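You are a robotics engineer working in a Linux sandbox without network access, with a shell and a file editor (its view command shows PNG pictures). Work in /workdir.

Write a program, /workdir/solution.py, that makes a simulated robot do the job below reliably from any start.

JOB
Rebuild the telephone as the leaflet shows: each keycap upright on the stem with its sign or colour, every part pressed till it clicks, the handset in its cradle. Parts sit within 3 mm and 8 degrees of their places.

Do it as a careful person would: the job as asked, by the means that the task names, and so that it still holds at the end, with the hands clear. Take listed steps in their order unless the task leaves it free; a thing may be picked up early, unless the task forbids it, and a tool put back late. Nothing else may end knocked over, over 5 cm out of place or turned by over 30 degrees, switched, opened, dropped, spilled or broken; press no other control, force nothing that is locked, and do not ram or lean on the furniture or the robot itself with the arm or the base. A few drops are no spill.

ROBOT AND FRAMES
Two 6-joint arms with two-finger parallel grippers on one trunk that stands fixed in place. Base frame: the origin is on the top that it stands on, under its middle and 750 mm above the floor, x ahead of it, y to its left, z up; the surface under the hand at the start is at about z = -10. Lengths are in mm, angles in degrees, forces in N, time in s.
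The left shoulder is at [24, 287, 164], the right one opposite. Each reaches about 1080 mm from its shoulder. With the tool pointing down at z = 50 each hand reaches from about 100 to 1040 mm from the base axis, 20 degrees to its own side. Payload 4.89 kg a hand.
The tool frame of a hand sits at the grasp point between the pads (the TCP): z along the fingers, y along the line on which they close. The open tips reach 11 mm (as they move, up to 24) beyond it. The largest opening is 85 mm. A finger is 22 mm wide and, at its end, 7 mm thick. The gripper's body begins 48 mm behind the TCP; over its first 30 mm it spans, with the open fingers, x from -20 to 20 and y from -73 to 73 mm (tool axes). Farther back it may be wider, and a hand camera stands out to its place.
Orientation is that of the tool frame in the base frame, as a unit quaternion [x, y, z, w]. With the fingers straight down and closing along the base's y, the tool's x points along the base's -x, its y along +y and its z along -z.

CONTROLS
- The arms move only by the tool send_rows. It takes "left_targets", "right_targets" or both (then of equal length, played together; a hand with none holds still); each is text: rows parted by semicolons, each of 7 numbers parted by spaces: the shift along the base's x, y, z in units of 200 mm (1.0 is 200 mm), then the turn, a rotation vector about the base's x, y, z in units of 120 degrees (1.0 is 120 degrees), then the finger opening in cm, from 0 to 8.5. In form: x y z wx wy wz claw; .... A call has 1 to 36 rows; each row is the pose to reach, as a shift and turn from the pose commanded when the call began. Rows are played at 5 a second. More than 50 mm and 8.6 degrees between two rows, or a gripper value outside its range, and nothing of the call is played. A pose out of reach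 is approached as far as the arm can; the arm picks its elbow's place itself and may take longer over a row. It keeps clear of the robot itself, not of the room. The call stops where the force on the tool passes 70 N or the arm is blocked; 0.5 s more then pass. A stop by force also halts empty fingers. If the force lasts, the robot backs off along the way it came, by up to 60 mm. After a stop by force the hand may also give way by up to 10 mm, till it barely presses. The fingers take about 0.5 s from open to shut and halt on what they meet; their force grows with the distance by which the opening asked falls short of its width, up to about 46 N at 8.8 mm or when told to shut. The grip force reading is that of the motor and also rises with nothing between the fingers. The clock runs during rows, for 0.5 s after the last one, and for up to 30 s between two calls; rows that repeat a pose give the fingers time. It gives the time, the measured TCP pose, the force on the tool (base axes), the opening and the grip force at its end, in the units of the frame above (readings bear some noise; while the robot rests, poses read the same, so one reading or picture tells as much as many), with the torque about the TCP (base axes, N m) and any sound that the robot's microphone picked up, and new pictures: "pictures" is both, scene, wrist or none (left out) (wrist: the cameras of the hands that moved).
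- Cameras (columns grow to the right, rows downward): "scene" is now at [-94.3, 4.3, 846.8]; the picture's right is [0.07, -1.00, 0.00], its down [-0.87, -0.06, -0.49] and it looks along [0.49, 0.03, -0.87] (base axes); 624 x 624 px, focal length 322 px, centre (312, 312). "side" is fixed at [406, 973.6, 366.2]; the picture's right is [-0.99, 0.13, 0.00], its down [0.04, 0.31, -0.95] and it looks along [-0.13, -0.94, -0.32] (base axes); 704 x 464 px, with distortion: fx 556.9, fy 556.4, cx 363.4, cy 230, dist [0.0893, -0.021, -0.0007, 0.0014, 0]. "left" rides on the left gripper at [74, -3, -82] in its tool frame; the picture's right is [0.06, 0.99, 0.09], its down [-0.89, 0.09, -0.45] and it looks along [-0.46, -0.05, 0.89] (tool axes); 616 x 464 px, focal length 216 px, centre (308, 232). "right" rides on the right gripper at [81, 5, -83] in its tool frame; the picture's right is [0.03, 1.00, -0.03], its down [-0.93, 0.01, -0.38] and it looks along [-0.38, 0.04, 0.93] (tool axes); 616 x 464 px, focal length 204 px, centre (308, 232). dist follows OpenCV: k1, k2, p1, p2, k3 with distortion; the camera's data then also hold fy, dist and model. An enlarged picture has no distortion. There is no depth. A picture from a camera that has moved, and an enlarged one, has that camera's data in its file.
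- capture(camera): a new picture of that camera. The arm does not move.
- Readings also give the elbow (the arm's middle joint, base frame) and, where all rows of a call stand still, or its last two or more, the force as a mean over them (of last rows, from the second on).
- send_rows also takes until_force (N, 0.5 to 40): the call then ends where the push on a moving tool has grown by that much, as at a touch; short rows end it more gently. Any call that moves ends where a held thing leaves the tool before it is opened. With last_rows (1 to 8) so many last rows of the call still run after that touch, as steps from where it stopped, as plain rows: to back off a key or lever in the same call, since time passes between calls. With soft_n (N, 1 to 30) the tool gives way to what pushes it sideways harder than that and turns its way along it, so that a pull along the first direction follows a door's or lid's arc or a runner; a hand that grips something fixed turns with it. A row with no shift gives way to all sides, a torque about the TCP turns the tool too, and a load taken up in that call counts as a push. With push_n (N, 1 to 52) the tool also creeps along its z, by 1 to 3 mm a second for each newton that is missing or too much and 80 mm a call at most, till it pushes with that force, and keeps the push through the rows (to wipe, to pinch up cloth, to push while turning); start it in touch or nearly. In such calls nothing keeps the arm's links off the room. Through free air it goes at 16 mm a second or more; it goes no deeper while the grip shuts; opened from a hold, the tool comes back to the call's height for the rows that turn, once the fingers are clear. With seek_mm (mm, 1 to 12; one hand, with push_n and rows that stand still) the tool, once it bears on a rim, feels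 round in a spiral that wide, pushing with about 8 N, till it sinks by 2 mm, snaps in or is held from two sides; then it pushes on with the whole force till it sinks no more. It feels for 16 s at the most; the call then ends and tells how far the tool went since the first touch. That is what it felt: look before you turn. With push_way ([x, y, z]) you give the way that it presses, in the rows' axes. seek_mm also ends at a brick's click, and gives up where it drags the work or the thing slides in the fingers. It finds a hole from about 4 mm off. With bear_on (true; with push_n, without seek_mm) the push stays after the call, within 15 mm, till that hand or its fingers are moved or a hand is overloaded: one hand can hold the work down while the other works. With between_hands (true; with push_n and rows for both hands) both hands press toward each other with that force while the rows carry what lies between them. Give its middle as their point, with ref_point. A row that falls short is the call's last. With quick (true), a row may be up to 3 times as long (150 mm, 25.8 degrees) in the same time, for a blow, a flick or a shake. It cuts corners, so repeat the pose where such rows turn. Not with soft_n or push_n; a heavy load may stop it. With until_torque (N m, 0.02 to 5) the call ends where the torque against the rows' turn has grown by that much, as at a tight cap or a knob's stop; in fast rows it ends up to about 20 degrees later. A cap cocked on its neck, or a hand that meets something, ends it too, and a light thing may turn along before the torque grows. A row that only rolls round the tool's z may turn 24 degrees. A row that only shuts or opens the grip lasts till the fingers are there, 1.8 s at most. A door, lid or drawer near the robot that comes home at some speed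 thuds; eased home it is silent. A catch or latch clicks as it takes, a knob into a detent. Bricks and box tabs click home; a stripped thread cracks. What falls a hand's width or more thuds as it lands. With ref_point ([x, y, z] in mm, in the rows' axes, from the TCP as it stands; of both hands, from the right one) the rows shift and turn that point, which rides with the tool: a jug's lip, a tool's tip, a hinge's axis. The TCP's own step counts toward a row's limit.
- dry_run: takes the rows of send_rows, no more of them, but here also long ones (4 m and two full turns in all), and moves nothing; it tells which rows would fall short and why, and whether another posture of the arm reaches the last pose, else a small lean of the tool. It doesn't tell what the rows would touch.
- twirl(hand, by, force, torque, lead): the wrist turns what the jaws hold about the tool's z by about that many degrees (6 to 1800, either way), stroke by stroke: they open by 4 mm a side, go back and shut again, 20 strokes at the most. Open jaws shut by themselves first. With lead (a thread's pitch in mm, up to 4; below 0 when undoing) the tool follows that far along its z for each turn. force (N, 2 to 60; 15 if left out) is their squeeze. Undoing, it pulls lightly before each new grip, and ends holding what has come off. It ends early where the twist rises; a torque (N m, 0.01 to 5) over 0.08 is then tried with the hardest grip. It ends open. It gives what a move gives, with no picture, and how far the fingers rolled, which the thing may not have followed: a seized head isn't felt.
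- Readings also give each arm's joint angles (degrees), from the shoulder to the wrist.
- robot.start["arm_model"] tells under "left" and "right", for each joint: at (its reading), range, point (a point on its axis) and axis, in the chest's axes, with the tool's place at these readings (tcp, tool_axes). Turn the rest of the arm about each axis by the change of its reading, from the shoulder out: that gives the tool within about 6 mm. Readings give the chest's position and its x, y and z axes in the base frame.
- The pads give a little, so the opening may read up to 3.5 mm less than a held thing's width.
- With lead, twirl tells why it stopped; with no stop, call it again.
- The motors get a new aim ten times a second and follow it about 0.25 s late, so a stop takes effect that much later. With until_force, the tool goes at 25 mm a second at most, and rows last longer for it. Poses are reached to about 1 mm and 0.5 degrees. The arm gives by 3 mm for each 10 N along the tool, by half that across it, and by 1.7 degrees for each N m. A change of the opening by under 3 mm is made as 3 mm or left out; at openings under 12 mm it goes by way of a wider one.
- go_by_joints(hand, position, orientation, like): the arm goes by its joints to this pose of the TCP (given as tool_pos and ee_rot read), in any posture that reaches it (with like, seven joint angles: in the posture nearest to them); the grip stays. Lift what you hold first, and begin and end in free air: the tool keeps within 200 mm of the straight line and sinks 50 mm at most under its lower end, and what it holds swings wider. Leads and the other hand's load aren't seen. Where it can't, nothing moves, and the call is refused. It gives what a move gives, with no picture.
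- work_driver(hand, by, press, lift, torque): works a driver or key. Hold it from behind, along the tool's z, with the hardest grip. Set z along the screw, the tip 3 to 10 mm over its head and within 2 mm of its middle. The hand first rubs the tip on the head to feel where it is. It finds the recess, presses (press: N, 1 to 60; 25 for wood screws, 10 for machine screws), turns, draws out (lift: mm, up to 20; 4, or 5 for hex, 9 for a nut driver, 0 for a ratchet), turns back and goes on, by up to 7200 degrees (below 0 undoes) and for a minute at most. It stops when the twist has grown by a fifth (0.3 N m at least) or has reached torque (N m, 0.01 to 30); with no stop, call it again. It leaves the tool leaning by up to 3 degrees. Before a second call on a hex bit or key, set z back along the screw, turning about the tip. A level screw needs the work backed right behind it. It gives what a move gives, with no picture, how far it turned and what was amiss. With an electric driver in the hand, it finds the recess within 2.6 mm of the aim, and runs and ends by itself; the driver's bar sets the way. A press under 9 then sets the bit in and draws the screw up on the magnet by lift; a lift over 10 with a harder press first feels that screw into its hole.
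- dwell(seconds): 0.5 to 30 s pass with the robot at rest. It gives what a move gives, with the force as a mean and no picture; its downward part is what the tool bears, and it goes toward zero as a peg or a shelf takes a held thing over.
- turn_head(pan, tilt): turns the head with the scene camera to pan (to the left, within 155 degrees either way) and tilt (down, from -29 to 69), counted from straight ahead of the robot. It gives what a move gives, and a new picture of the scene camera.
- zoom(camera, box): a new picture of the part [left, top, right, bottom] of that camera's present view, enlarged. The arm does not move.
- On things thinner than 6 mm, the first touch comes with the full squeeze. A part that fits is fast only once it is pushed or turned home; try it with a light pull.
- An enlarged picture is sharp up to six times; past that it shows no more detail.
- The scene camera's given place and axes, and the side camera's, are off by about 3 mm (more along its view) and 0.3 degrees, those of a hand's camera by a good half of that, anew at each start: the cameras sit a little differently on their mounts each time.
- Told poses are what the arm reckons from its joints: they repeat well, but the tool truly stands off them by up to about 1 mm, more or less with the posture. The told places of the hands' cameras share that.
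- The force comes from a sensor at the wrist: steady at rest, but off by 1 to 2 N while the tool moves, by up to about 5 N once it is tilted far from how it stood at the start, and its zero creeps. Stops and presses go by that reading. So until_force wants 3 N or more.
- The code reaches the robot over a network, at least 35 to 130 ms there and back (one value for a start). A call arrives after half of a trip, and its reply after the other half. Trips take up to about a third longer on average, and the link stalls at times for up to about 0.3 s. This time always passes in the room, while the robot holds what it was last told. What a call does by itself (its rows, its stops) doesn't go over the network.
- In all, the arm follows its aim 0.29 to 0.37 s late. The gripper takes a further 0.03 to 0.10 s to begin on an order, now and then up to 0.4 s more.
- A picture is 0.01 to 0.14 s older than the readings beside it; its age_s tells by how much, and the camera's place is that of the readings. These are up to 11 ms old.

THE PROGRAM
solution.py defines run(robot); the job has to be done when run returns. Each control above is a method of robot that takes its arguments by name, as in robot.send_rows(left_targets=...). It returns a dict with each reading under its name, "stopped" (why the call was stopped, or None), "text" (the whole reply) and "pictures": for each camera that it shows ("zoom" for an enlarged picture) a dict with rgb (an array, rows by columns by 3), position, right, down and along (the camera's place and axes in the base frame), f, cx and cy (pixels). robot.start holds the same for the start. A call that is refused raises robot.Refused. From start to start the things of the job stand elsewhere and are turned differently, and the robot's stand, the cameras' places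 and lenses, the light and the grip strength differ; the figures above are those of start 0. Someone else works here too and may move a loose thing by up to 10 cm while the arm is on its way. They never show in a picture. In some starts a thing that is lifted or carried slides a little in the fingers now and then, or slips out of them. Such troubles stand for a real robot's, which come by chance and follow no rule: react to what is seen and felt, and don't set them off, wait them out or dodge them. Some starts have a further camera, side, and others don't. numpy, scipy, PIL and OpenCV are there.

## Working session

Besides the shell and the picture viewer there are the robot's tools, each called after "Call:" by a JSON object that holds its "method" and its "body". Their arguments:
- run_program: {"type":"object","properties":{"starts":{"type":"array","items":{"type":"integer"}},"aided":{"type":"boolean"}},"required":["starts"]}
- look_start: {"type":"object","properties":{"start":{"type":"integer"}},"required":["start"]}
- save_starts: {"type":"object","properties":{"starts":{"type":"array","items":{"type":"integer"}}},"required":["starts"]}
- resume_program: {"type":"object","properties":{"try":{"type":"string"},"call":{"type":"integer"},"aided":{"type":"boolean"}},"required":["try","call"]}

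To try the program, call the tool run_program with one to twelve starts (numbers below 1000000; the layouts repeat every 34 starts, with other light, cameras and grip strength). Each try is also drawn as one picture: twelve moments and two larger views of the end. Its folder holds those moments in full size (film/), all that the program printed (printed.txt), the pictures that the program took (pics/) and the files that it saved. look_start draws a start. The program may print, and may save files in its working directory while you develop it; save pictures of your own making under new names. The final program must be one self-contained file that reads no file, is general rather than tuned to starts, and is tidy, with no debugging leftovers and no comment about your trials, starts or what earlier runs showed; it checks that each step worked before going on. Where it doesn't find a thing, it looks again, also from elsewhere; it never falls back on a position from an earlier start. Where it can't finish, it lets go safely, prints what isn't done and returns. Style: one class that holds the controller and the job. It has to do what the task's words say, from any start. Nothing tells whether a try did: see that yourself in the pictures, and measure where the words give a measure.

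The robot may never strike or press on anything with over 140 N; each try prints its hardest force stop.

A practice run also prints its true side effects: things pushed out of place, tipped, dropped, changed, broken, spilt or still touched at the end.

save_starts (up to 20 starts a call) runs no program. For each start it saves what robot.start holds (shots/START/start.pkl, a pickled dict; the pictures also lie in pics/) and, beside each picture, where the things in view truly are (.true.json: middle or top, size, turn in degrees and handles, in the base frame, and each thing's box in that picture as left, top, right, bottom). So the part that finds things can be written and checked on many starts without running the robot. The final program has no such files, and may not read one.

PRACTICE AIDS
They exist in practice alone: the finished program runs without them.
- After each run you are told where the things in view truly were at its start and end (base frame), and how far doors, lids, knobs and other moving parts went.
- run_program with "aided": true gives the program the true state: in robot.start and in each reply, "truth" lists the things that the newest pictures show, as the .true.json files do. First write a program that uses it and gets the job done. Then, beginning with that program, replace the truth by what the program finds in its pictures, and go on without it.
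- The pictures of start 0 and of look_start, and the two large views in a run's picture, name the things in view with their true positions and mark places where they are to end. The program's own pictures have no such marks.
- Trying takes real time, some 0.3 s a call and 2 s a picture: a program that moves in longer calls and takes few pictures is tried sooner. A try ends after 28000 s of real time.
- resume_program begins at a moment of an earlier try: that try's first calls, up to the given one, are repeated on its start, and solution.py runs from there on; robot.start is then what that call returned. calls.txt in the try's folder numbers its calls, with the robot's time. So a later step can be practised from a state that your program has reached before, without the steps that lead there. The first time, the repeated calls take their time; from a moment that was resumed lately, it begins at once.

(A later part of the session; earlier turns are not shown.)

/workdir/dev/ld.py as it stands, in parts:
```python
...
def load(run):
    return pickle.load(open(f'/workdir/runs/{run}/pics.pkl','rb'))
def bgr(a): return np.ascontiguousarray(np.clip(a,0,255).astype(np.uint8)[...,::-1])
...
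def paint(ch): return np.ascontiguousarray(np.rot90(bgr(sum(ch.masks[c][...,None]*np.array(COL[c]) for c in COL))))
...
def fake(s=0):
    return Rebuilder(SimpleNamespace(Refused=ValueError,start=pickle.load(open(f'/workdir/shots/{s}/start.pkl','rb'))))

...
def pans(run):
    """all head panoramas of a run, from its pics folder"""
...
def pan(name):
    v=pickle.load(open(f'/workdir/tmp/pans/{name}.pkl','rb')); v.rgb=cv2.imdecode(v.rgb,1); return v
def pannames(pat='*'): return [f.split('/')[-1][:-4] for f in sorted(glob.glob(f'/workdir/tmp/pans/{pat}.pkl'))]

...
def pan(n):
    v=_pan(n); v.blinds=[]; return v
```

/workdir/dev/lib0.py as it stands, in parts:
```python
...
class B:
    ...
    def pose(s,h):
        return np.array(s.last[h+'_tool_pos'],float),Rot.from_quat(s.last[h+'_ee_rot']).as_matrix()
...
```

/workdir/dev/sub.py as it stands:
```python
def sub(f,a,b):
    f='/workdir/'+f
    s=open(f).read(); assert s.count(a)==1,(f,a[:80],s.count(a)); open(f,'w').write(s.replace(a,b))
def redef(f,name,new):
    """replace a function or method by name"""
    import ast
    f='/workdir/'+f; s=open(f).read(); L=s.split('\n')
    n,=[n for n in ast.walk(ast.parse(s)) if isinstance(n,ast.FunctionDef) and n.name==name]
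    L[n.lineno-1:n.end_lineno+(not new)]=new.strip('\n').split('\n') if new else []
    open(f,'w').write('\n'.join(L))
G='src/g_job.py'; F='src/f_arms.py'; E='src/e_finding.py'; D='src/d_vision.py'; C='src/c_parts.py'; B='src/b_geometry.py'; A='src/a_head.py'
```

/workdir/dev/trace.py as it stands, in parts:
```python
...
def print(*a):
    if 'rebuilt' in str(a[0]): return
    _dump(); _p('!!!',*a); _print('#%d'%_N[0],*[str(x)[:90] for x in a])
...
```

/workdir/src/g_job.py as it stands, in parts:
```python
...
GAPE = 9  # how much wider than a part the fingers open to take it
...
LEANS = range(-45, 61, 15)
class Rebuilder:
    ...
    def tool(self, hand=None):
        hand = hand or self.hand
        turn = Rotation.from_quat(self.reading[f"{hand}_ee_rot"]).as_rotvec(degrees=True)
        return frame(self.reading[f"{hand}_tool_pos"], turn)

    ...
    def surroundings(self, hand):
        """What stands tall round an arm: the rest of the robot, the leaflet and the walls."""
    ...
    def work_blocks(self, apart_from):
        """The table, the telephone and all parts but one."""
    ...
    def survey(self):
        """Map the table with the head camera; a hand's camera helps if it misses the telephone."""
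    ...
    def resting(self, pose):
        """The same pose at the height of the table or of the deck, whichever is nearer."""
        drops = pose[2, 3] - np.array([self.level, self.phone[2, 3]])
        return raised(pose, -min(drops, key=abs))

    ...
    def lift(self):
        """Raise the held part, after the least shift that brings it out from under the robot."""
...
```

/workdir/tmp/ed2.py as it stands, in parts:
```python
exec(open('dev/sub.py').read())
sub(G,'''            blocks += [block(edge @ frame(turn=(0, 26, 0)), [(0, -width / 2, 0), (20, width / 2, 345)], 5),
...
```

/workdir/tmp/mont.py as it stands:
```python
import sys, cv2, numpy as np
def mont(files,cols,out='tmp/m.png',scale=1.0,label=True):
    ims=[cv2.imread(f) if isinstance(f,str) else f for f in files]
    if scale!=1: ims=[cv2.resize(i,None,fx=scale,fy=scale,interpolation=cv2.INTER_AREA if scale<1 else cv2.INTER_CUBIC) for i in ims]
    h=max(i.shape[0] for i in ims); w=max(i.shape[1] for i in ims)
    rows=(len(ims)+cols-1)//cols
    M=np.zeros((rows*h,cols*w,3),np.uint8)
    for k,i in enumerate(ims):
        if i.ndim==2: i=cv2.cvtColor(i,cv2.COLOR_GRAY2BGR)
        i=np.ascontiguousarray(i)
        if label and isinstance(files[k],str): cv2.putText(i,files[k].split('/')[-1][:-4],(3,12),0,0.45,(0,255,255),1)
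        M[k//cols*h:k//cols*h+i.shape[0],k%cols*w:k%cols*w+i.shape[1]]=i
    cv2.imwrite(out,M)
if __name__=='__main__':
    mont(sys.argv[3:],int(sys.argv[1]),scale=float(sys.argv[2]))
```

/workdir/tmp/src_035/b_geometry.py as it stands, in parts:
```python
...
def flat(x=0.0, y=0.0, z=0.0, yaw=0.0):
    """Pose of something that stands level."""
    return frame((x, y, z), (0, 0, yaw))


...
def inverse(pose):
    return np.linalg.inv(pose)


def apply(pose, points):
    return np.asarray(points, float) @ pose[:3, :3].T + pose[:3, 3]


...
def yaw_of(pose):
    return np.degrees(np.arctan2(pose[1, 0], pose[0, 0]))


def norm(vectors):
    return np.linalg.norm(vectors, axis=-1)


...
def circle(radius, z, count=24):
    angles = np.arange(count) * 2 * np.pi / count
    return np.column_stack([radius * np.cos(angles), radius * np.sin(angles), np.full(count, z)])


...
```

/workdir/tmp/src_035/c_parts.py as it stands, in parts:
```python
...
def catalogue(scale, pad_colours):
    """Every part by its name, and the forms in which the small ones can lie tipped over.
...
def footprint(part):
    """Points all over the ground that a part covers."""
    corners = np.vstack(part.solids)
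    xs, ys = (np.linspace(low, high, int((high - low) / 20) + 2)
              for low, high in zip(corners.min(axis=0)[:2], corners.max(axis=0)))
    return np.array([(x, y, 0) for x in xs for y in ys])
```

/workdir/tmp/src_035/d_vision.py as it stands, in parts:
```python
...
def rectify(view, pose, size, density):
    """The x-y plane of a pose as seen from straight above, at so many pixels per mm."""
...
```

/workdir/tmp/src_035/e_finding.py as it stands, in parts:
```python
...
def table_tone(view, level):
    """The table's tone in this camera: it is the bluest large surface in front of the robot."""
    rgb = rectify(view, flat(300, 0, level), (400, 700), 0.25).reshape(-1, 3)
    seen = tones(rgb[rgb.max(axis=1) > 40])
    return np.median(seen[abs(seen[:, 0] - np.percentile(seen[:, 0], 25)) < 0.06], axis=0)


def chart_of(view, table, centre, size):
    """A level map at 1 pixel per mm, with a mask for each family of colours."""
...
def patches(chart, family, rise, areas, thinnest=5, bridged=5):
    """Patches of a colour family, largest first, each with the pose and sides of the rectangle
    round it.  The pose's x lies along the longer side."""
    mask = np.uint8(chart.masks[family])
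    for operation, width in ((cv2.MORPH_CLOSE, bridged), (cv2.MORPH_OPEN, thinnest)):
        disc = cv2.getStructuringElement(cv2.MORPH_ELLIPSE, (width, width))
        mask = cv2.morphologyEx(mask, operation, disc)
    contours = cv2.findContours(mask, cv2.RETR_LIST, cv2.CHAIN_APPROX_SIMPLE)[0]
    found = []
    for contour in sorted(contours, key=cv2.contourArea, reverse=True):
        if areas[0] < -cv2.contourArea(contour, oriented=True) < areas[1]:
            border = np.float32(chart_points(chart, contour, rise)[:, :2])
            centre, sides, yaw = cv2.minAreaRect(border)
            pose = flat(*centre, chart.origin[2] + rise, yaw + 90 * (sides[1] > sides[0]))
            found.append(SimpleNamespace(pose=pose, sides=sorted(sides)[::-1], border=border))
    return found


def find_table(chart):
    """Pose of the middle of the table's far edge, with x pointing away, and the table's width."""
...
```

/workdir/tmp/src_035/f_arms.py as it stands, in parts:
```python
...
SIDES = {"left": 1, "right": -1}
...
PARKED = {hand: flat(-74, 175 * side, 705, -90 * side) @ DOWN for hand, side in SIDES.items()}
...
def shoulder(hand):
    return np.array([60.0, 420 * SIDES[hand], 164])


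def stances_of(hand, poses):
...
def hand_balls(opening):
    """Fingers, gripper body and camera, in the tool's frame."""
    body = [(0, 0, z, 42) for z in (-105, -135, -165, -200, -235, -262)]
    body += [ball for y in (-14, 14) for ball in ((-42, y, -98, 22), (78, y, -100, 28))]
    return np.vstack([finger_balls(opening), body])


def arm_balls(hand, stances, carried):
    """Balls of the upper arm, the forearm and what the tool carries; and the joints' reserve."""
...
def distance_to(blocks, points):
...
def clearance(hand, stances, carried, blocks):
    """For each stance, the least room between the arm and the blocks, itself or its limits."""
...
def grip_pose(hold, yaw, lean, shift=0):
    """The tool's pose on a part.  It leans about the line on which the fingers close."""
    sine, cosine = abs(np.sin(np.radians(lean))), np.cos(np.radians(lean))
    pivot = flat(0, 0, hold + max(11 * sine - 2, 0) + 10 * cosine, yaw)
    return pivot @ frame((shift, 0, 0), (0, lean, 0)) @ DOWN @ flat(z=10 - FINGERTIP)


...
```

```bash
cd /workdir && cat > tmp/q3.py <<'E'
exec(open('/workdir/dev/ld.py').read())
LV={20:(.97,-7.5),21:(1.04,-9.5),22:(1.05,-2),23:(.98,-6.5),24:(1.06,-1),25:(1.05,-3),26:(.99,-3.3)}
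for s in LV:
    r=f'036_start{s}'; P=pans(r); print(r,len(P))
    for k,p in enumerate(P):
        if k>3 and k!=len(P)-1 and s!=23: continue
        v=p(); v.rgb=cv2.imencode('.png',v.rgb)[1]; v.scale,v.level=LV[s]
        pickle.dump(v,open(f'/workdir/tmp/pans/{r}_{k}.pkl','wb'))
ims=[]
for n,c in (('036_start21_0',(192,435)),('036_start24_0',(175,365)),('036_start25_0',(-20,-55)),('036_start26_0',(48,-314))):
    v=pan(n); ims.append(bgr(rectify(v,flat(*c,v.level+10,-90),(400,300),1.5)*1.3))
mont(ims,2)
E
python tmp/q3.py
```

```text
036_start20 1
036_start21 8
036_start22 1
036_start23 29
036_start24 9
036_start25 10
036_start26 8
```

View /workdir/tmp/m.png

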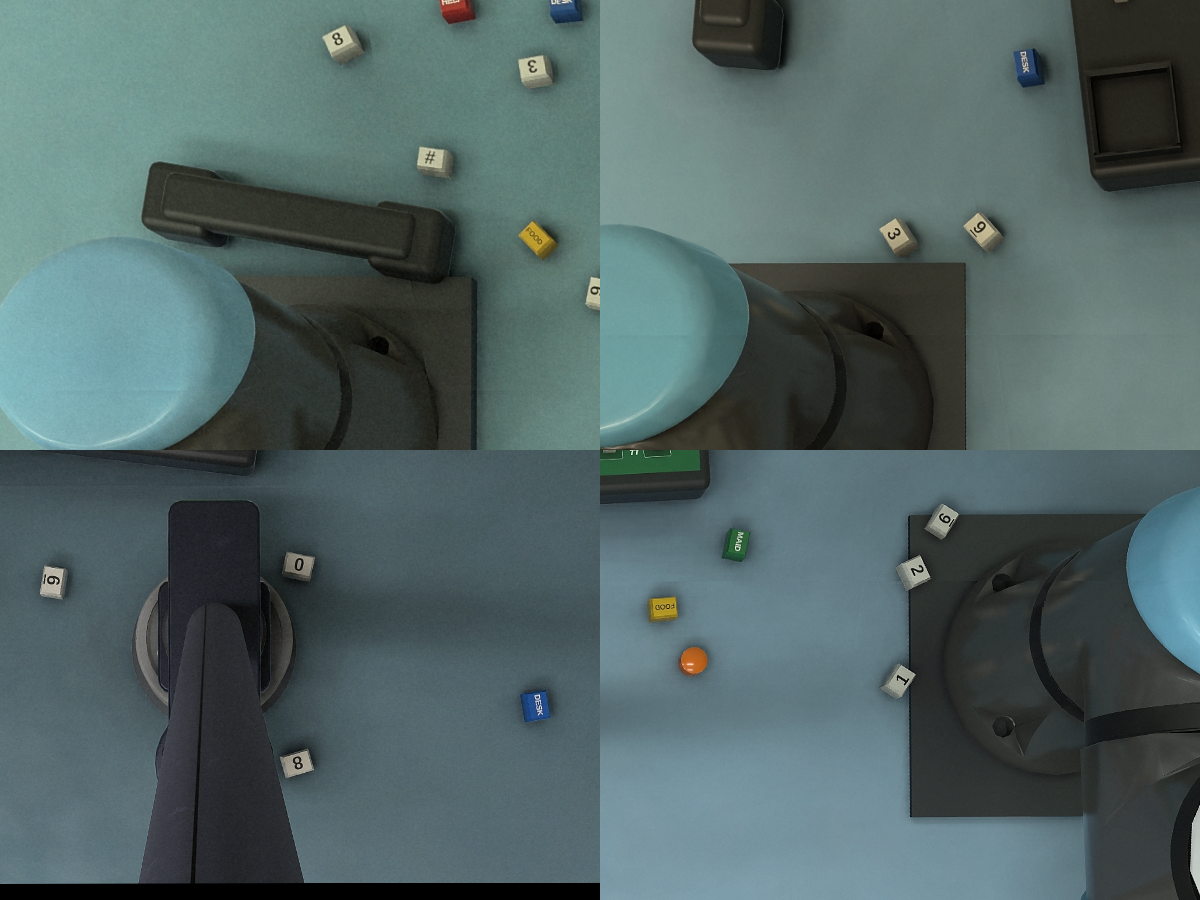

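```bash
cd /workdir && cat dev/chk.py; cat src/b_geometry.py; ls dev
```

```text
exec(open('/workdir/dev/ld.py').read())
for n in pannames(sys.argv[1]):
    v=pan(n); b=fake(0); b.park=lambda:0; b.panorama=lambda *a:v
    t=time.time()
    try: b.survey()
    except LookupError as e: print(n,e); continue
    print(n,'%.3f/%.3f'%(b.scale,v.scale),''.join(c[0] for c in b.pad_colours),'missing',[k for k,p in b.parts.items() if k not in b.loose and not p.pitch],'forms',[k for k in b.loose if b.parts[k].pitch],'%.0fs'%(time.time()-t))

# ---------------------------------------------------------------------------------- poses

def frame(position=(0, 0, 0), turn=(0, 0, 0)):
    """Pose from a position and a rotation vector."""
    pose = np.eye(4)
    pose[:3, :3] = cv2.Rodrigues(np.radians(np.array(turn, float)))[0]
    pose[:3, 3] = position
    return pose


def flat(x=0.0, y=0.0, z=0.0, yaw=0.0):
    """Pose of something that stands level."""
    return frame((x, y, z), (0, 0, yaw))


def raised(pose, height):
    return flat(z=height) @ pose


def backed(poses, height):
    """Tool poses drawn back along the fingers until they are this much higher."""
    poses = np.array(poses)
    poses[..., :3, 3] += poses[..., :3, 2] * height / poses[..., 2:3, 2]
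    return poses


def inverse(pose):
    return np.linalg.inv(pose)


def apply(pose, points):
    return np.asarray(points, float) @ pose[:3, :3].T + pose[:3, 3]


def turn_of(pose):
    return Rotation.from_matrix(pose[..., :3, :3]).as_rotvec(degrees=True)


def yaw_of(pose):
    return np.degrees(np.arctan2(pose[1, 0], pose[0, 0]))


def norm(vectors):
    return np.linalg.norm(vectors, axis=-1)


def gap(first, second):
    """Distance and angle between two poses."""
    return norm(first[:3, 3] - second[:3, 3]), norm(turn_of(inverse(first) @ second))


def nudge(pose, freedoms, amounts):
    """Move a pose along (0, 1, 2) and about (3, 4, 5) its own axes."""
    step = np.zeros(6)
    step[list(freedoms)] = amounts
    return pose @ frame(step[:3], step[3:])


def rectangle(width, depth, z, x=0.0, y=0.0):
    return np.array([(x + i * width / 2, y + j * depth / 2, z)
                     for i, j in ((-1, -1), (1, -1), (1, 1), (-1, 1))])


def circle(radius, z, count=24):
    angles = np.arange(count) * 2 * np.pi / count
    return np.column_stack([radius * np.cos(angles), radius * np.sin(angles), np.full(count, z)])


def cap(width, depth):
    """Corners of a keycap: a block with a bevelled top."""
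    return np.vstack([rectangle(width, depth, 0), rectangle(width, depth, 10.4),
                      rectangle(width - 2.4, depth - 2.4, 13)])


def rounded(width, depth, bottom, top, radius, y=0.0):
    """Points on a block with rounded edges."""
    ball = np.vstack([circle(radius * np.cos(a), radius * np.sin(a), 12)
                      for a in np.radians(np.arange(-80, 81, 20))])
    core = np.vstack([rectangle(width - 2 * radius, depth - 2 * radius, z, 0, y)
                      for z in (bottom + radius, top - radius)])
    return (core[:, None] + ball).reshape(-1, 3)

big.py
chk.py
dims.py
e1.py
e2.py
e3.py
e4.py
e5.py
e6.py
errs.py
feas.py
geo.py
hs.py
ins.py
last4.py
ld.py
lib0.py
mkpans.py
mksigns.py
probe.py
stress.py
sub.py
t_dry.py
t_fall.py
t_off.py
t_probe.py
t_probe2.py
t_probe3.py
t_seek.py
t_spots.py
t_tilt.py
t_tilt2.py
t_tip.py
trace.py
why.sh
```

```bash
cd /workdir && cat dev/feas.py dev/t_dry.py; cat dev/t_spots.py | head -50; grep -l t_dry runs/*/solution.py 2>/dev/null | head -3; grep -l 'dry_run' runs/*/solution.py | head -20 | tr '\n' ' '
```

```text
exec(open('/workdir/dev/ld.py').read())
b=state('018_start5',90); b.seated={}; b.loose={}; b.aims=dict(PARKED); b.held=None
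rng=np.random.default_rng(0)
def tag(x,y):
    o=''
    for yaw in (0,22,45,67):
        c=b.best_grip(b.parts['5'],flat(x,y,b.level,yaw)); lean=c.cost<np.inf and abs(np.degrees(np.arcsin(c.grip[2,0])))
        o+='X' if c.cost==np.inf else 'D' if c.play>2 else '.' if c.seat is not None else '6' if lean>50 else 'r'
    return o
for r in (105,112,120):
    print('foot',r,*[tag(60+r*np.cos(a),420+r*np.sin(a)) for a in np.radians(range(-120,91,30))])
for r in (65,75,90):
    print('post',r,*[tag(r*np.cos(a),r*np.sin(a)) for a in np.radians(range(-120,1,30))])
e,w=b.leaflet
for d in (10,18,27):
    print('leaf',d,*[tag(*apply(e,(x,w/2+d,0))[:2]) for x in (0,30,65,100,150)],tag(*apply(e,(-d,-100,0))[:2]))
def run(robot):
    r=robot.start; T=frame(r['left_tool_pos'],Rotation.from_quat(r['left_ee_rot']).as_rotvec(degrees=True))
    s0=stances_of('left',T)[0]
    for d in ((-.1,1.4,4,-.3,.4,0),(-4,0,0,0,0,0),(0,0,0,0,6,0),(0,0,0,-8,0,0),(0,40,0,0,0,0),(0,0,30,0,0,0),(0,0,0,0,0,20),(0,0,0,0,0,-20)):
        poses=poses_of('left',sweep('left',s0,s0+d))
        rows=[[*(p[:3,3]-T[:3,3])/200,*turn_of(p@inverse(T))/120,0] for p in poses]
        print(d,robot.dry_run(left_targets=";".join(" ".join(f"{x:.5f}" for x in row) for row in rows))['text'][:250])
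exec(open('/workdir/dev/ld.py').read())
J=pickle.load(open('tmp/J.pkl','rb'))
R=[examine(V,catalogue(s,list(WORDS)),fam,p) for V,s,fam,p in J]
print(np.histogram([r[2] for r in R],np.arange(0.5,1.01,0.05))[0],sorted([(round(float(r[2]),2),r[0]) for r in R if 0.7<r[2]<0.9]))
runs/003_start0/solution.py runs/013_start5/solution.py runs/014_start2/solution.py runs/016_start0/solution.py runs/029_start6/solution.py 
```

```bash
cd /workdir && cat >> dev/ld.py <<'E'

def mapped(n,seated=()):
    """a Rebuilder that has surveyed a stored panorama, both arms parked"""
    v=pan(n); b=fake(0); b.park=lambda:0; b.panorama=lambda *a:v; b.level=v.level
    b.aims=dict(PARKED); b.survey(); b.view=v; b.map_in_doubt=False
    return b
E
python dev/chk.py '036_start2?_0'; cat > tmp/q4.py <<'E'
exec(open('/workdir/dev/ld.py').read())
ims=[]
for k in (0,1,2,3,4,5,8,12,28):
    v=pan(f'036_start23_{k}'); im=bgr(rectify(v,flat(270,-30,v.level+10,-90),(520,400),0.8)*1.3); cv2.putText(im,str(k),(5,20),0,.7,(0,255,255)); ims.append(im)
mont(ims,3)
E
python tmp/q4.py
```

```text
036_start20_0 0.961/0.970 rbgy missing [] forms [] 9s
036_start21_0 1.031/1.040 rbgy missing ['MAID'] forms [] 12s
036_start22_0 1.066/1.050 rbgy missing [] forms [] 9s
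036_start23_0 0.979/0.980 rbgy missing [] forms [] 8s
036_start24_0 1.063/1.060 rbgy missing ['3', '9', '*', 'knob'] forms [] 5s
036_start25_0 1.060/1.050 rbgy missing [] forms [] 12s
036_start26_0 0.977/0.990 rbgy missing ['*'] forms [] 8s
```

View /workdir/tmp/m.png

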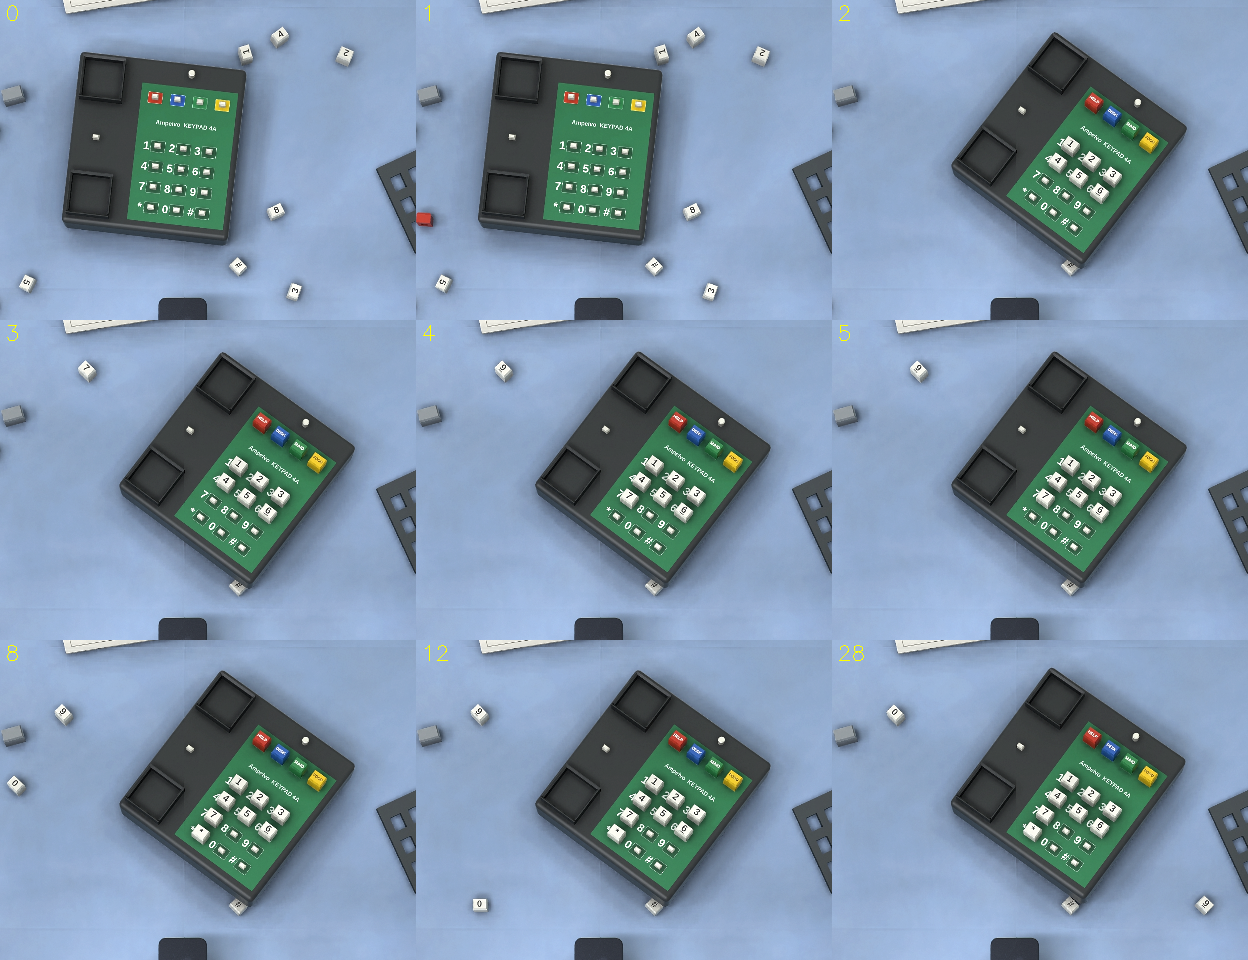

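```bash
cd /workdir && cat > tmp/q5.py <<'E'
exec(open('/workdir/dev/ld.py').read())
v=pan('036_start24_0')
ch=chart_of(v,table_tone(v,v.level),(380,0,v.level),(1000,1800))
a=paint(ch); r=np.ascontiguousarray(np.rot90(bgr(rectify(v,flat(380,0,v.level),(1000,1800),1))))
cv2.imwrite('tmp/m.png',np.vstack([r[400:950,200:1500],a[400:950,200:1500]]))
E
python tmp/q5.py
```

```text
(no output)
```

View /workdir/tmp/m.png

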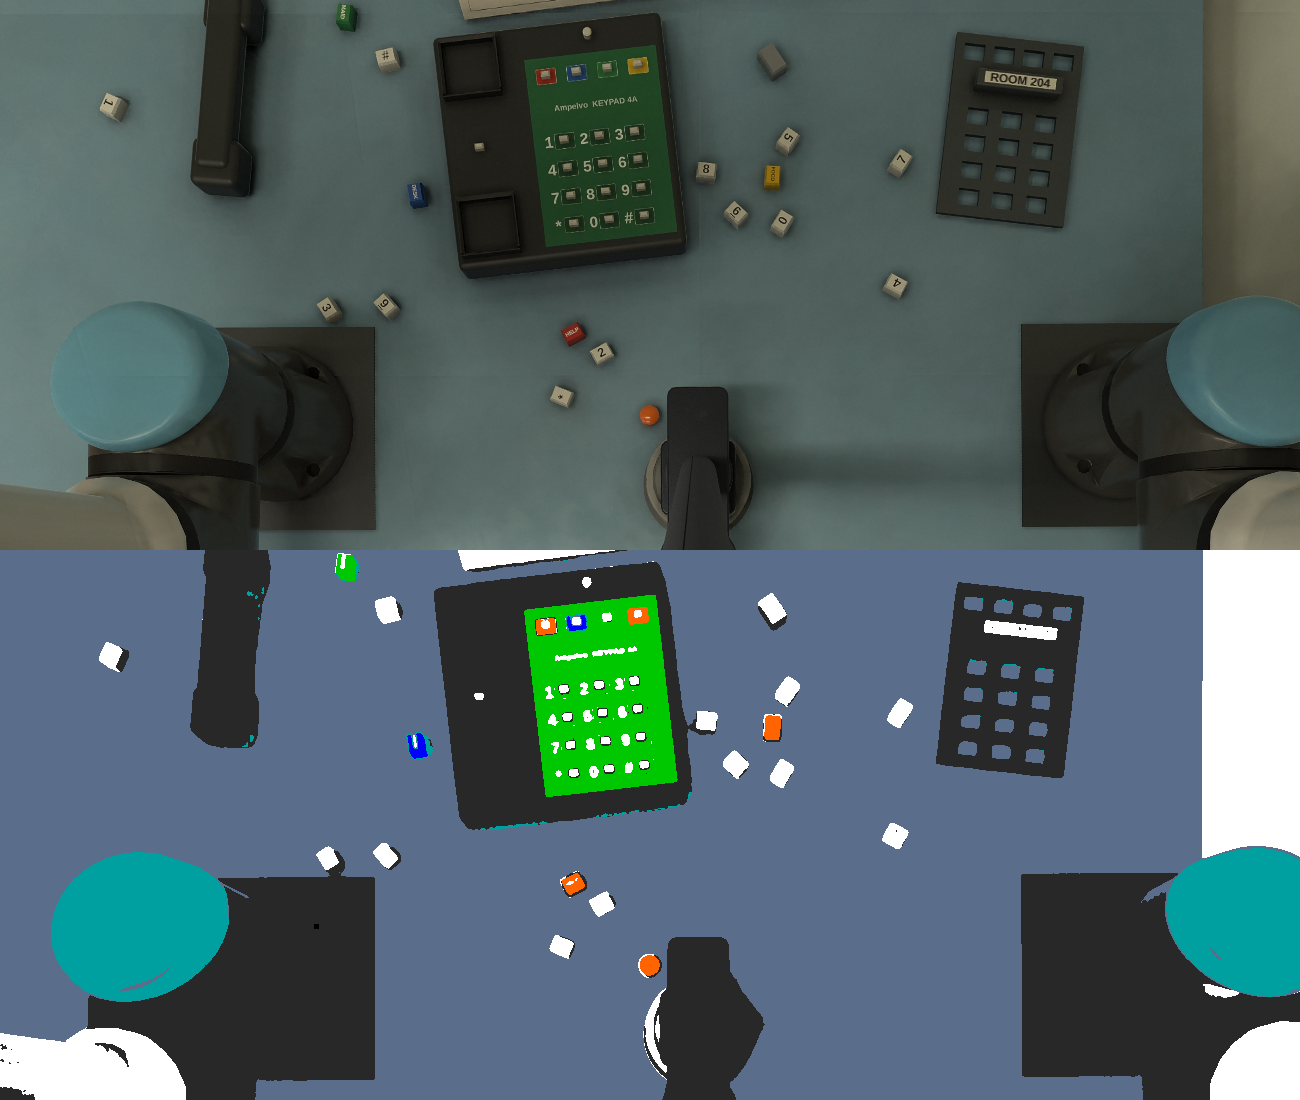

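```bash
cd /workdir && cat > tmp/q5.py <<'E'
exec(open('/workdir/dev/ld.py').read())
out=[]
for n in pannames('*_0'):
    v=pan(n)
    ch=chart_of(v,table_tone(v,-5),(380,0,-5),(1000,1800))
    e,w=find_table(ch); out.append((int(n.split('start')[1][:-2])%34,n[:3],int(e[0,3]),int(e[1,3]),round(yaw_of(e),1),int(w)))
    if n=='036_start24_0':
        a=paint(ch); r=np.ascontiguousarray(np.rot90(bgr(rectify(v,flat(380,0,v.level),(1000,1800),1))))
        cv2.imwrite('tmp/m.png',cv2.resize(np.vstack([r,a]),None,fx=.5,fy=.5,interpolation=cv2.INTER_AREA))
for k,g in itertools.groupby(sorted(out),key=lambda x:x[0]):
    g=np.array([x[2:] for x in g]); print(k,len(g),np.median(g,axis=0),np.ptp(g,axis=0))
E
python tmp/q5.py
```

```text
0 7 [ 767.  175.    6. 1288.] [20.  16.   0.4 17. ]
1 4 [ 761.    21.5    5.2 1297.5] [14.   3.   0.4 20. ]
2 5 [ 758.   149.     1.5 1301. ] [13.  21.   0.3 13. ]
3 8 [ 771.5  -31.5   -6.7 1295.5] [11.  13.   0.5  9. ]
4 7 [ 766.    90.     6.5 1305. ] [17.   5.   0.3 16. ]
5 3 [ 727.   34.   -5. 1297.] [ 3.  10.   0.4  9. ]
6 6 [ 776.     4.     6.5 1292. ] [15. 10.  0. 18.]
7 4 [ 751.5    28.      5.25 1294.  ] [7.  4.  0.7 9. ]
8 5 [ 781.   -63.    -5.5 1302. ] [26.   6.   0.3 19. ]
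9 3 [ 758.   -35.     0.5 1293. ] [15.  17.   0.6 16. ]
10 4 [ 760.  -152.    -4.9 1298. ] [ 8.   7.   0.2 12. ]
11 5 [ 803.   -52.     3.5 1294. ] [5. 7. 0. 2.]
12 4 [ 760. -133.    2. 1296.] [16.   9.   0.5 15. ]
13 3 [ 751.    36.     5.5 1290. ] [10. 13.  0. 15.]
14 3 [ 764.    15.     3.2 1294. ] [10.  6.  0. 12.]
15 3 [ 767.  -62.   -6. 1297.] [21.  11.   0.2 15. ]
16 5 [ 793.    93.    -1.2 1293. ] [14.   5.   0.3 13. ]
17 3 [ 753.  -91.   -3. 1294.] [ 5.  12.   0.2  3. ]
18 4 [ 801.   -59.5    3.7 1305. ] [2.  8.  0.5 8. ]
19 3 [ 728.   -14.    -2.5 1300. ] [3. 9. 0. 6.]
20 1 [ 770.   90.    1. 1289.] [0. 0. 0. 0.]
21 1 [ 788.    71.    -1.2 1291. ] [0. 0. 0. 0.]
22 1 [ 765.  -65.   -6. 1300.] [0. 0. 0. 0.]
23 1 [ 728.    40.    -0.5 1288. ] [0. 0. 0. 0.]
24 1 [ 990.  -13.  -25. 1267.] [0. 0. 0. 0.]
25 1 [ 684.    32.    -5.8 1304. ] [0. 0. 0. 0.]
26 1 [ 716.  -61.    1. 1299.] [0. 0. 0. 0.]
```

View /workdir/tmp/m.png

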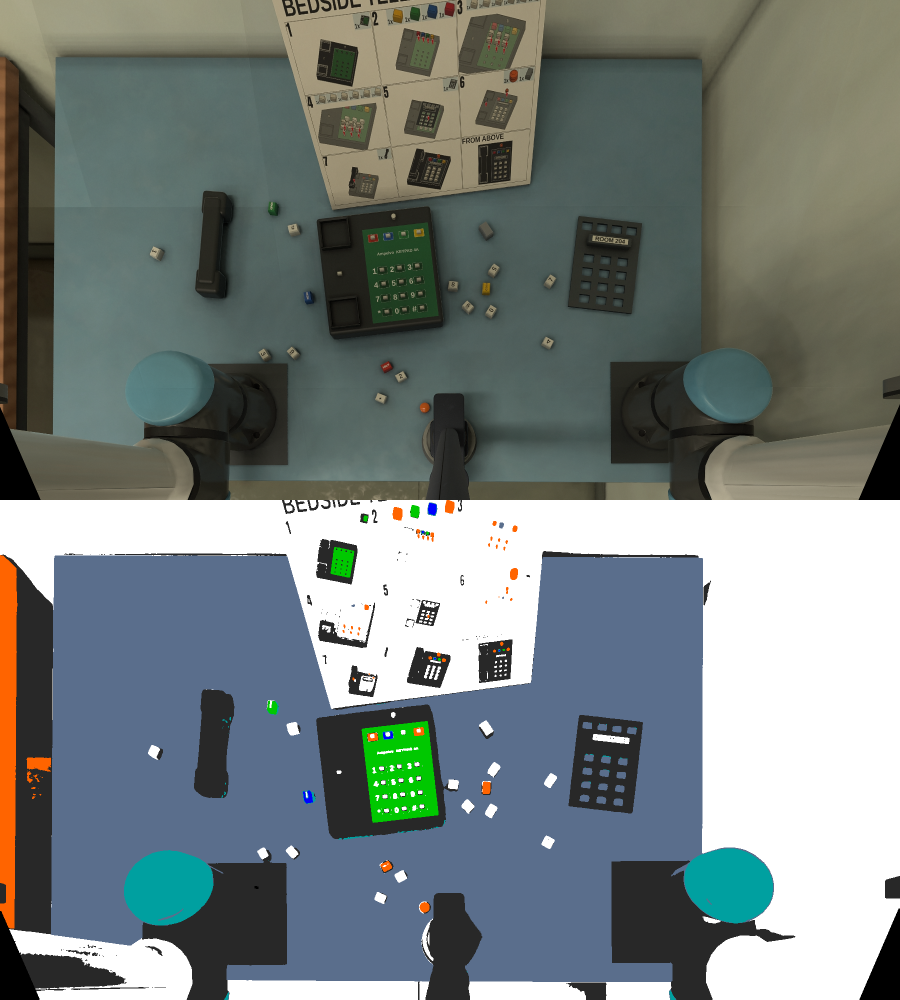

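```bash
cd /workdir && python - <<'E'
exec(open('dev/sub.py').read())
sub(E,"cv2.CHAIN_APPROX_SIMPLE","cv2.CHAIN_APPROX_NONE")
E
python tmp/q5.py | tr '\n' ';'; cat > tmp/q6.py <<'E'
exec(open('/workdir/dev/ld.py').read())
def why(b,hand,pose,opening):
    st=stances_of(hand,pose); up,lo,tool,res=arm_balls(hand,st,hand_balls(opening)); S=b.surroundings(hand)
    out=[]
    for nm,balls in (('up',up[0,3:]),('lo',lo[0]),('tool',tool[0])):
        D=np.array([distance_to([bl],balls[:,:3])-balls[:,3] for bl in S]); i,j=np.unravel_index(D.argmin(),D.shape)
        out.append('%s%d/b%d %.0f'%(nm,j,i,D.min()))
    own=(norm(tool[:, :, None, :3] - up[:, None, :, :3]) - tool[..., 3:] - up[:, None, :, 3]).min()-15
    return ' '.join(out)+' own %.0f res %.0f st %s'%(own,res[0],st[0].round())
for n,name in (('036_start21_7','handset'),('036_start26_7','1'),('036_start25_9','8')):
    b=mapped(n[:-1]+'0'); b.loose={k:p for k,p in b.loose.items() if k==name}; part=b.parts[name]; pose=b.resting(b.loose[name])
    print(n,name,pose[:3,3],yaw_of(pose))
    for hand in SIDES:
        R=[]
        for rel,yaws,width,shift in part.grips:
            for yaw in yaws:
                for lean in LEANS:
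                    g=pose@grip_pose(part.hold,yaw,lean,shift); lift=raised if part.sag else backed
                    way=[lift(g,h) for h in (0,32,64)]
                    c=clearance(hand,stances_of(hand,way),hand_balls(width+GAPE),b.surroundings(hand))
                    w=clearance(hand,stances_of(hand,g),hand_balls(width+GAPE),b.work_blocks(name))[0]
                    R.append((min(c.min(),w if w<0 else 99),c.round(),round(w),rel,round(yaw),lean,shift,way[c.argmin()],width))
        for r in sorted(R,key=lambda r:-r[0])[:4]: print(' ',hand,*r[1:7],why(b,hand,r[7],r[8]+GAPE))
E
python tmp/q6.py
```

```text
0 7 [ 767.  175.    6. 1288.] [20.  16.   0.4 17. ];1 4 [ 761.    21.5    5.2 1297.5] [14.   3.   0.4 20. ];2 5 [ 758.   149.     1.5 1301. ] [13.  21.   0.3 13. ];3 8 [ 771.5  -31.5   -6.7 1295.5] [11.  13.   0.5  9. ];4 7 [ 766.    90.     6.5 1305. ] [17.   5.   0.3 16. ];5 3 [ 727.   34.   -5. 1297.] [ 3.  10.   0.4  9. ];6 6 [ 776.     4.     6.5 1292. ] [15. 10.  0. 18.];7 4 [ 751.5    28.      5.25 1294.  ] [7.  4.  0.7 9. ];8 5 [ 781.   -63.    -5.5 1302. ] [26.   6.   0.3 19. ];9 3 [ 758.   -35.     0.5 1293. ] [15.  17.   0.6 16. ];10 4 [ 760.  -152.    -4.9 1298. ] [ 8.   7.   0.2 12. ];11 5 [ 803.   -52.     3.5 1294. ] [5. 7. 0. 2.];12 4 [ 760. -133.    2. 1296.] [16.   9.   0.5 15. ];13 3 [ 751.    36.     5.5 1290. ] [10. 13.  0. 15.];14 3 [ 764.    15.     3.2 1294. ] [10.  6.  0. 12.];15 3 [ 767.  -62.   -6. 1297.] [21.  11.   0.2 15. ];16 5 [ 793.    93.    -1.2 1293. ] [14.   5.   0.3 13. ];17 3 [ 753.  -91.   -3. 1294.] [ 5.  12.   0.2  3. ];18 4 [ 801.   -59.5    3.7 1305. ] [2.  8.  0.5 8. ];19 3 [ 728.   -14.    -2.5 1300. ] [3. 9. 0. 6.];20 1 [ 770.   90.    1. 1289.] [0. 0. 0. 0.];21 1 [ 788.    71.    -1.2 1291. ] [0. 0. 0. 0.];22 1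 [ 765.  -65.   -6. 1300.] [0. 0. 0. 0.];23 1 [ 728.    40.    -0.5 1288. ] [0. 0. 0. 0.];24 1 [ 767.   143.    -0.2 1300. ] [0. 0. 0. 0.];25 1 [ 684.    32.    -5.8 1304. ] [0. 0. 0. 0.];26 1 [ 716.  -61.    1. 1299.] [0. 0. 0. 0.];036_start21_7 handset [190.4  432.17  -9.5 ] 170.2821147381277
  left [-10. -11.  -7.] -10 70 270 60 8 up0/b1 59 lo9/b1 85 tool8/b0 4 own -11 res 83 st [ 82. 260.  59.  60.   1.  -1.]
  left [-14. -15. -10.] -14 30 270 60 4 up0/b1 59 lo9/b1 81 tool16/b0 2 own -15 res 83 st [ 82. 256.  59.  60.   1.  -1.]
  left [-10. -16. -15.] -10 70 90 -45 -8 up0/b1 62 lo11/b1 40 tool33/b0 2 own -16 res -8 st [ 82. 218.  63.  45.   1. 179.]
  left [-18. -19. -13.] -18 0 270 60 0 up0/b1 59 lo9/b1 77 tool16/b0 -1 own -19 res 83 st [ 82. 251.  59.  60.   1.  -1.]
  right [-30. -13. -12.] 17 70 270 0 8 up4/b8 -14 lo17/b1 18 tool17/b0 -30 own 354 res 32 st [ 72. 860.  32.  -0.   0.   8.]
  right [-30. -13. -12.] -1 70 90 0 -8 up4/b8 -14 lo17/b1 18 tool34/b0 -30 own 364 res -1 st [  72.  860.   32.    0.    0. -172.]
  right [-31. -13. -11.] -1 30 90 0 -4 up4/b8 -13 lo17/b1 18 tool34/b0 -31 own 363 res -1 st [  72.  856.   32.    0.    0. -172.]
  right [-31. -13. -11.] 17 30 270 0 4 up4/b8 -13 lo17/b1 18 tool17/b0 -31 own 356 res 36 st [ 72. 856.  32.  -0.   0.   8.]
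036_start26_7 1 [  44.76 -314.43   -3.3 ] -33.96378326416016
  left [-2. 12. -1.] 3 70 -52 -30 0 up4/b8 32 lo15/b7 27 tool0/b2 -2 own 276 res 85 st [-80. 592.  25. -30.  -3.  -6.]
  left [-4.  3. 15.] 3 70 -52 -15 0 up4/b8 32 lo18/b3 61 tool12/b2 -4 own 317 res 85 st [-80. 655.  25. -15.  -2.  -6.]
  left [-4. -3. -3.] -3 70 128 30 0 up4/b8 32 lo15/b7 27 tool47/b3 -4 own 276 res -3 st [-80. 592.  25. -30.  -3. 174.]
  left [-6. 18. 44.] 4 70 90 45 8 up4/b8 47 lo15/b6 24 tool28/b2 -6 own 269 res 37 st [-68. 569.  24. -29. -36. 134.]
  right [-3. 25. 11.] 4 70 128 45 0 up0/b3 60 lo9/b3 57 tool28/b2 -3 own 16 res 64 st [ 68. 254.  24.  42. -18.  19.]
  right [-3.  8.  6.] 4 70 -52 -45 0 up0/b3 60 lo9/b3 57 tool0/b2 -3 own 42 res 10 st [  68.  254.   24.   42.  -18. -161.]
  right [-5. 16. 19.] 4 90 0 -45 -8 up0/b3 60 lo11/b3 32 tool20/b2 -5 own 54 res 28 st [ 100.  237.   24.   35.  -31. -143.]
  right [-5. 16. 49.] 4 90 180 45 8 up0/b3 60 lo11/b3 32 tool8/b2 -5 own 52 res 38 st [100. 237.  24.  35. -31.  37.]
036_start25_9 8 [-78.65 -53.12  -3.  ] 105.93497085571289
  left [14. 34. 16.] 4 50 180 45 4 up4/b8 43 lo6/b8 43 tool16/b5 14 own 287 res 79 st [-86. 643.  24.  44.  -8.   8.]
  left [18. 34. 13.] 4 90 180 45 8 up4/b8 23 lo18/b12 19 tool45/b12 13 own 278 res 80 st [-85. 707.  88.  44.  -8.   8.]
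  left [11. 31. 18.] 4 20 180 45 0 up4/b8 45 lo7/b8 42 tool16/b5 11 own 287 res 79 st [-86. 639.  24.  44.  -8.   8.]
  left [10. 42. 37.] 4 70 52 60 0 up0/b1 66 lo11/b6 10 tool28/b4 15 own 299 res 49 st [-116.  503.   21.    8.   60.  -81.]
  right [27. 39. 24.] 4 30 270 -45 -4 up0/b32 24 lo10/b8 72 tool0/b6 63 own 278 res 39 st [ 126.  463.   88.   19.  -42. -117.]
  right [27. 39. 24.] 4 30 90 45 4 up0/b32 24 lo10/b8 72 tool28/b6 63 own 278 res 39 st [126. 463.  88.  19. -42.  63.]
  right [23. 40. 24.] 4 0 90 45 0 up0/b32 61 lo10/b7 65 tool28/b4 23 own 262 res 48 st [117. 425.  24.  11. -44.  74.]
  right [23. 40. 24.] 4 0 270 -45 0 up0/b32 61 lo10/b7 65 tool0/b4 23 own 262 res 48 st [ 117.  425.   24.   11.  -44. -106.]
```

```bash
cd /workdir && nproc && cat > dev/layouts.py <<'E'
exec(open('/workdir/dev/ld.py').read())
from multiprocessing import Pool
first={}
for n in pannames('*_0'): first[int(n.split('start')[1][:-2])%34]=n
def f(n):
    b=mapped(n); return {k:getattr(b,k) for k in 'table leaflet phone scale pad_colours loose level'.split()}
cv2.setNumThreads(1)
with Pool(4) as p: L=dict(zip(first,p.map(f,first.values())))
pickle.dump(L,open('/workdir/tmp/layouts.pkl','wb'))
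E
cat >> dev/ld.py <<'E'
def layout(k):
    b=fake(0); b.__dict__.update(pickle.load(open('/workdir/tmp/layouts.pkl','rb'))[k]); b.parts=catalogue(b.scale,b.pad_colours); b.aims=dict(PARKED); b.map_in_doubt=False
    return b
E
export OMP_NUM_THREADS=1 OPENBLAS_NUM_THREADS=1; time python dev/layouts.py; cat > tmp/q7.py <<'E'
exec(open('/workdir/dev/ld.py').read())
L=pickle.load(open('/workdir/tmp/layouts.pkl','rb'))
A=np.full((470,700,3),255,np.uint8);B=A.copy();C=A.copy()
def dot(im,p,c,r=2): cv2.circle(im,(int(350-p[1]/2),int(400-p[0]/2)),r,c,-1)
rf=[];rp=[]
for k,l in sorted(L.items()):
    e=l['table'][0]@flat(-780); P=catalogue(l['scale'],l['pad_colours']); ph=l['phone']@flat(-37*l['scale'],2)
    for n,p in [*l['loose'].items(),('phone',ph)]:
        c={'handset':(0,0,255),'face plate':(255,0,0),'phone':(0,160,0)}.get(n,(0,0,0))
        dot(A,p[:3,3],c); dot(B,(inverse(e)@p)[:3,3],c); dot(C,(inverse(e)@p)[:3,3]-(inverse(e)@ph)[:3,3]+(330,0,0),c)
        if n in('handset','face plate'):
            for q in apply(p,footprint(P[n])): dot(A,q,c,0)
        if n!='phone':
            F=apply(p,footprint(P[n]))[:,:2]
            rf.append((round(min(norm(F-shoulder(h)[:2]).min() for h in SIDES)),round(min(norm(p[:2,3]-shoulder(h)[:2]) for h in SIDES)),n,k)); rp.append((round(norm(F).min()),round(norm(p[:2,3])),n,k))
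for h in SIDES: cv2.circle(A,(int(350-420*SIDES[h]/2),370),38,(0,0,0))
print(sorted(rf)[:14]); print(sorted(rp)[:14])
mont([A,B,C],2)
E
python tmp/q7.py
```

```text
2
[(74, 172, 'handset', 4), (82, 173, 'handset', 3), (85, 125, 'handset', 26), (91, 162, 'face plate', 1), (96, 107, '1', 26), (97, 105, '8', 19), (100, 111, '2', 26), (102, 111, '6', 23), (102, 111, 'FOOD', 9), (103, 113, '2', 0), (104, 131, 'handset', 21), (105, 117, '7', 22), (106, 116, '5', 1), (107, 244, 'face plate', 15)]
[(64, 73, 'DESK', 15), (64, 76, '0', 25), (69, 79, '4', 5), (72, 83, 'MAID', 5), (73, 81, 'knob on its side', 24), (73, 83, 'DESK', 26), (73, 83, 'knob', 19), (76, 87, 'DESK', 18), (78, 87, '*', 13), (82, 93, 'hook cap', 8), (85, 95, '8', 25), (89, 97, 'HELP', 4), (89, 98, 'knob', 23), (92, 104, '#', 9)]
real	2m43.153s
user	5m18.081s
sys	0m0.978s
```

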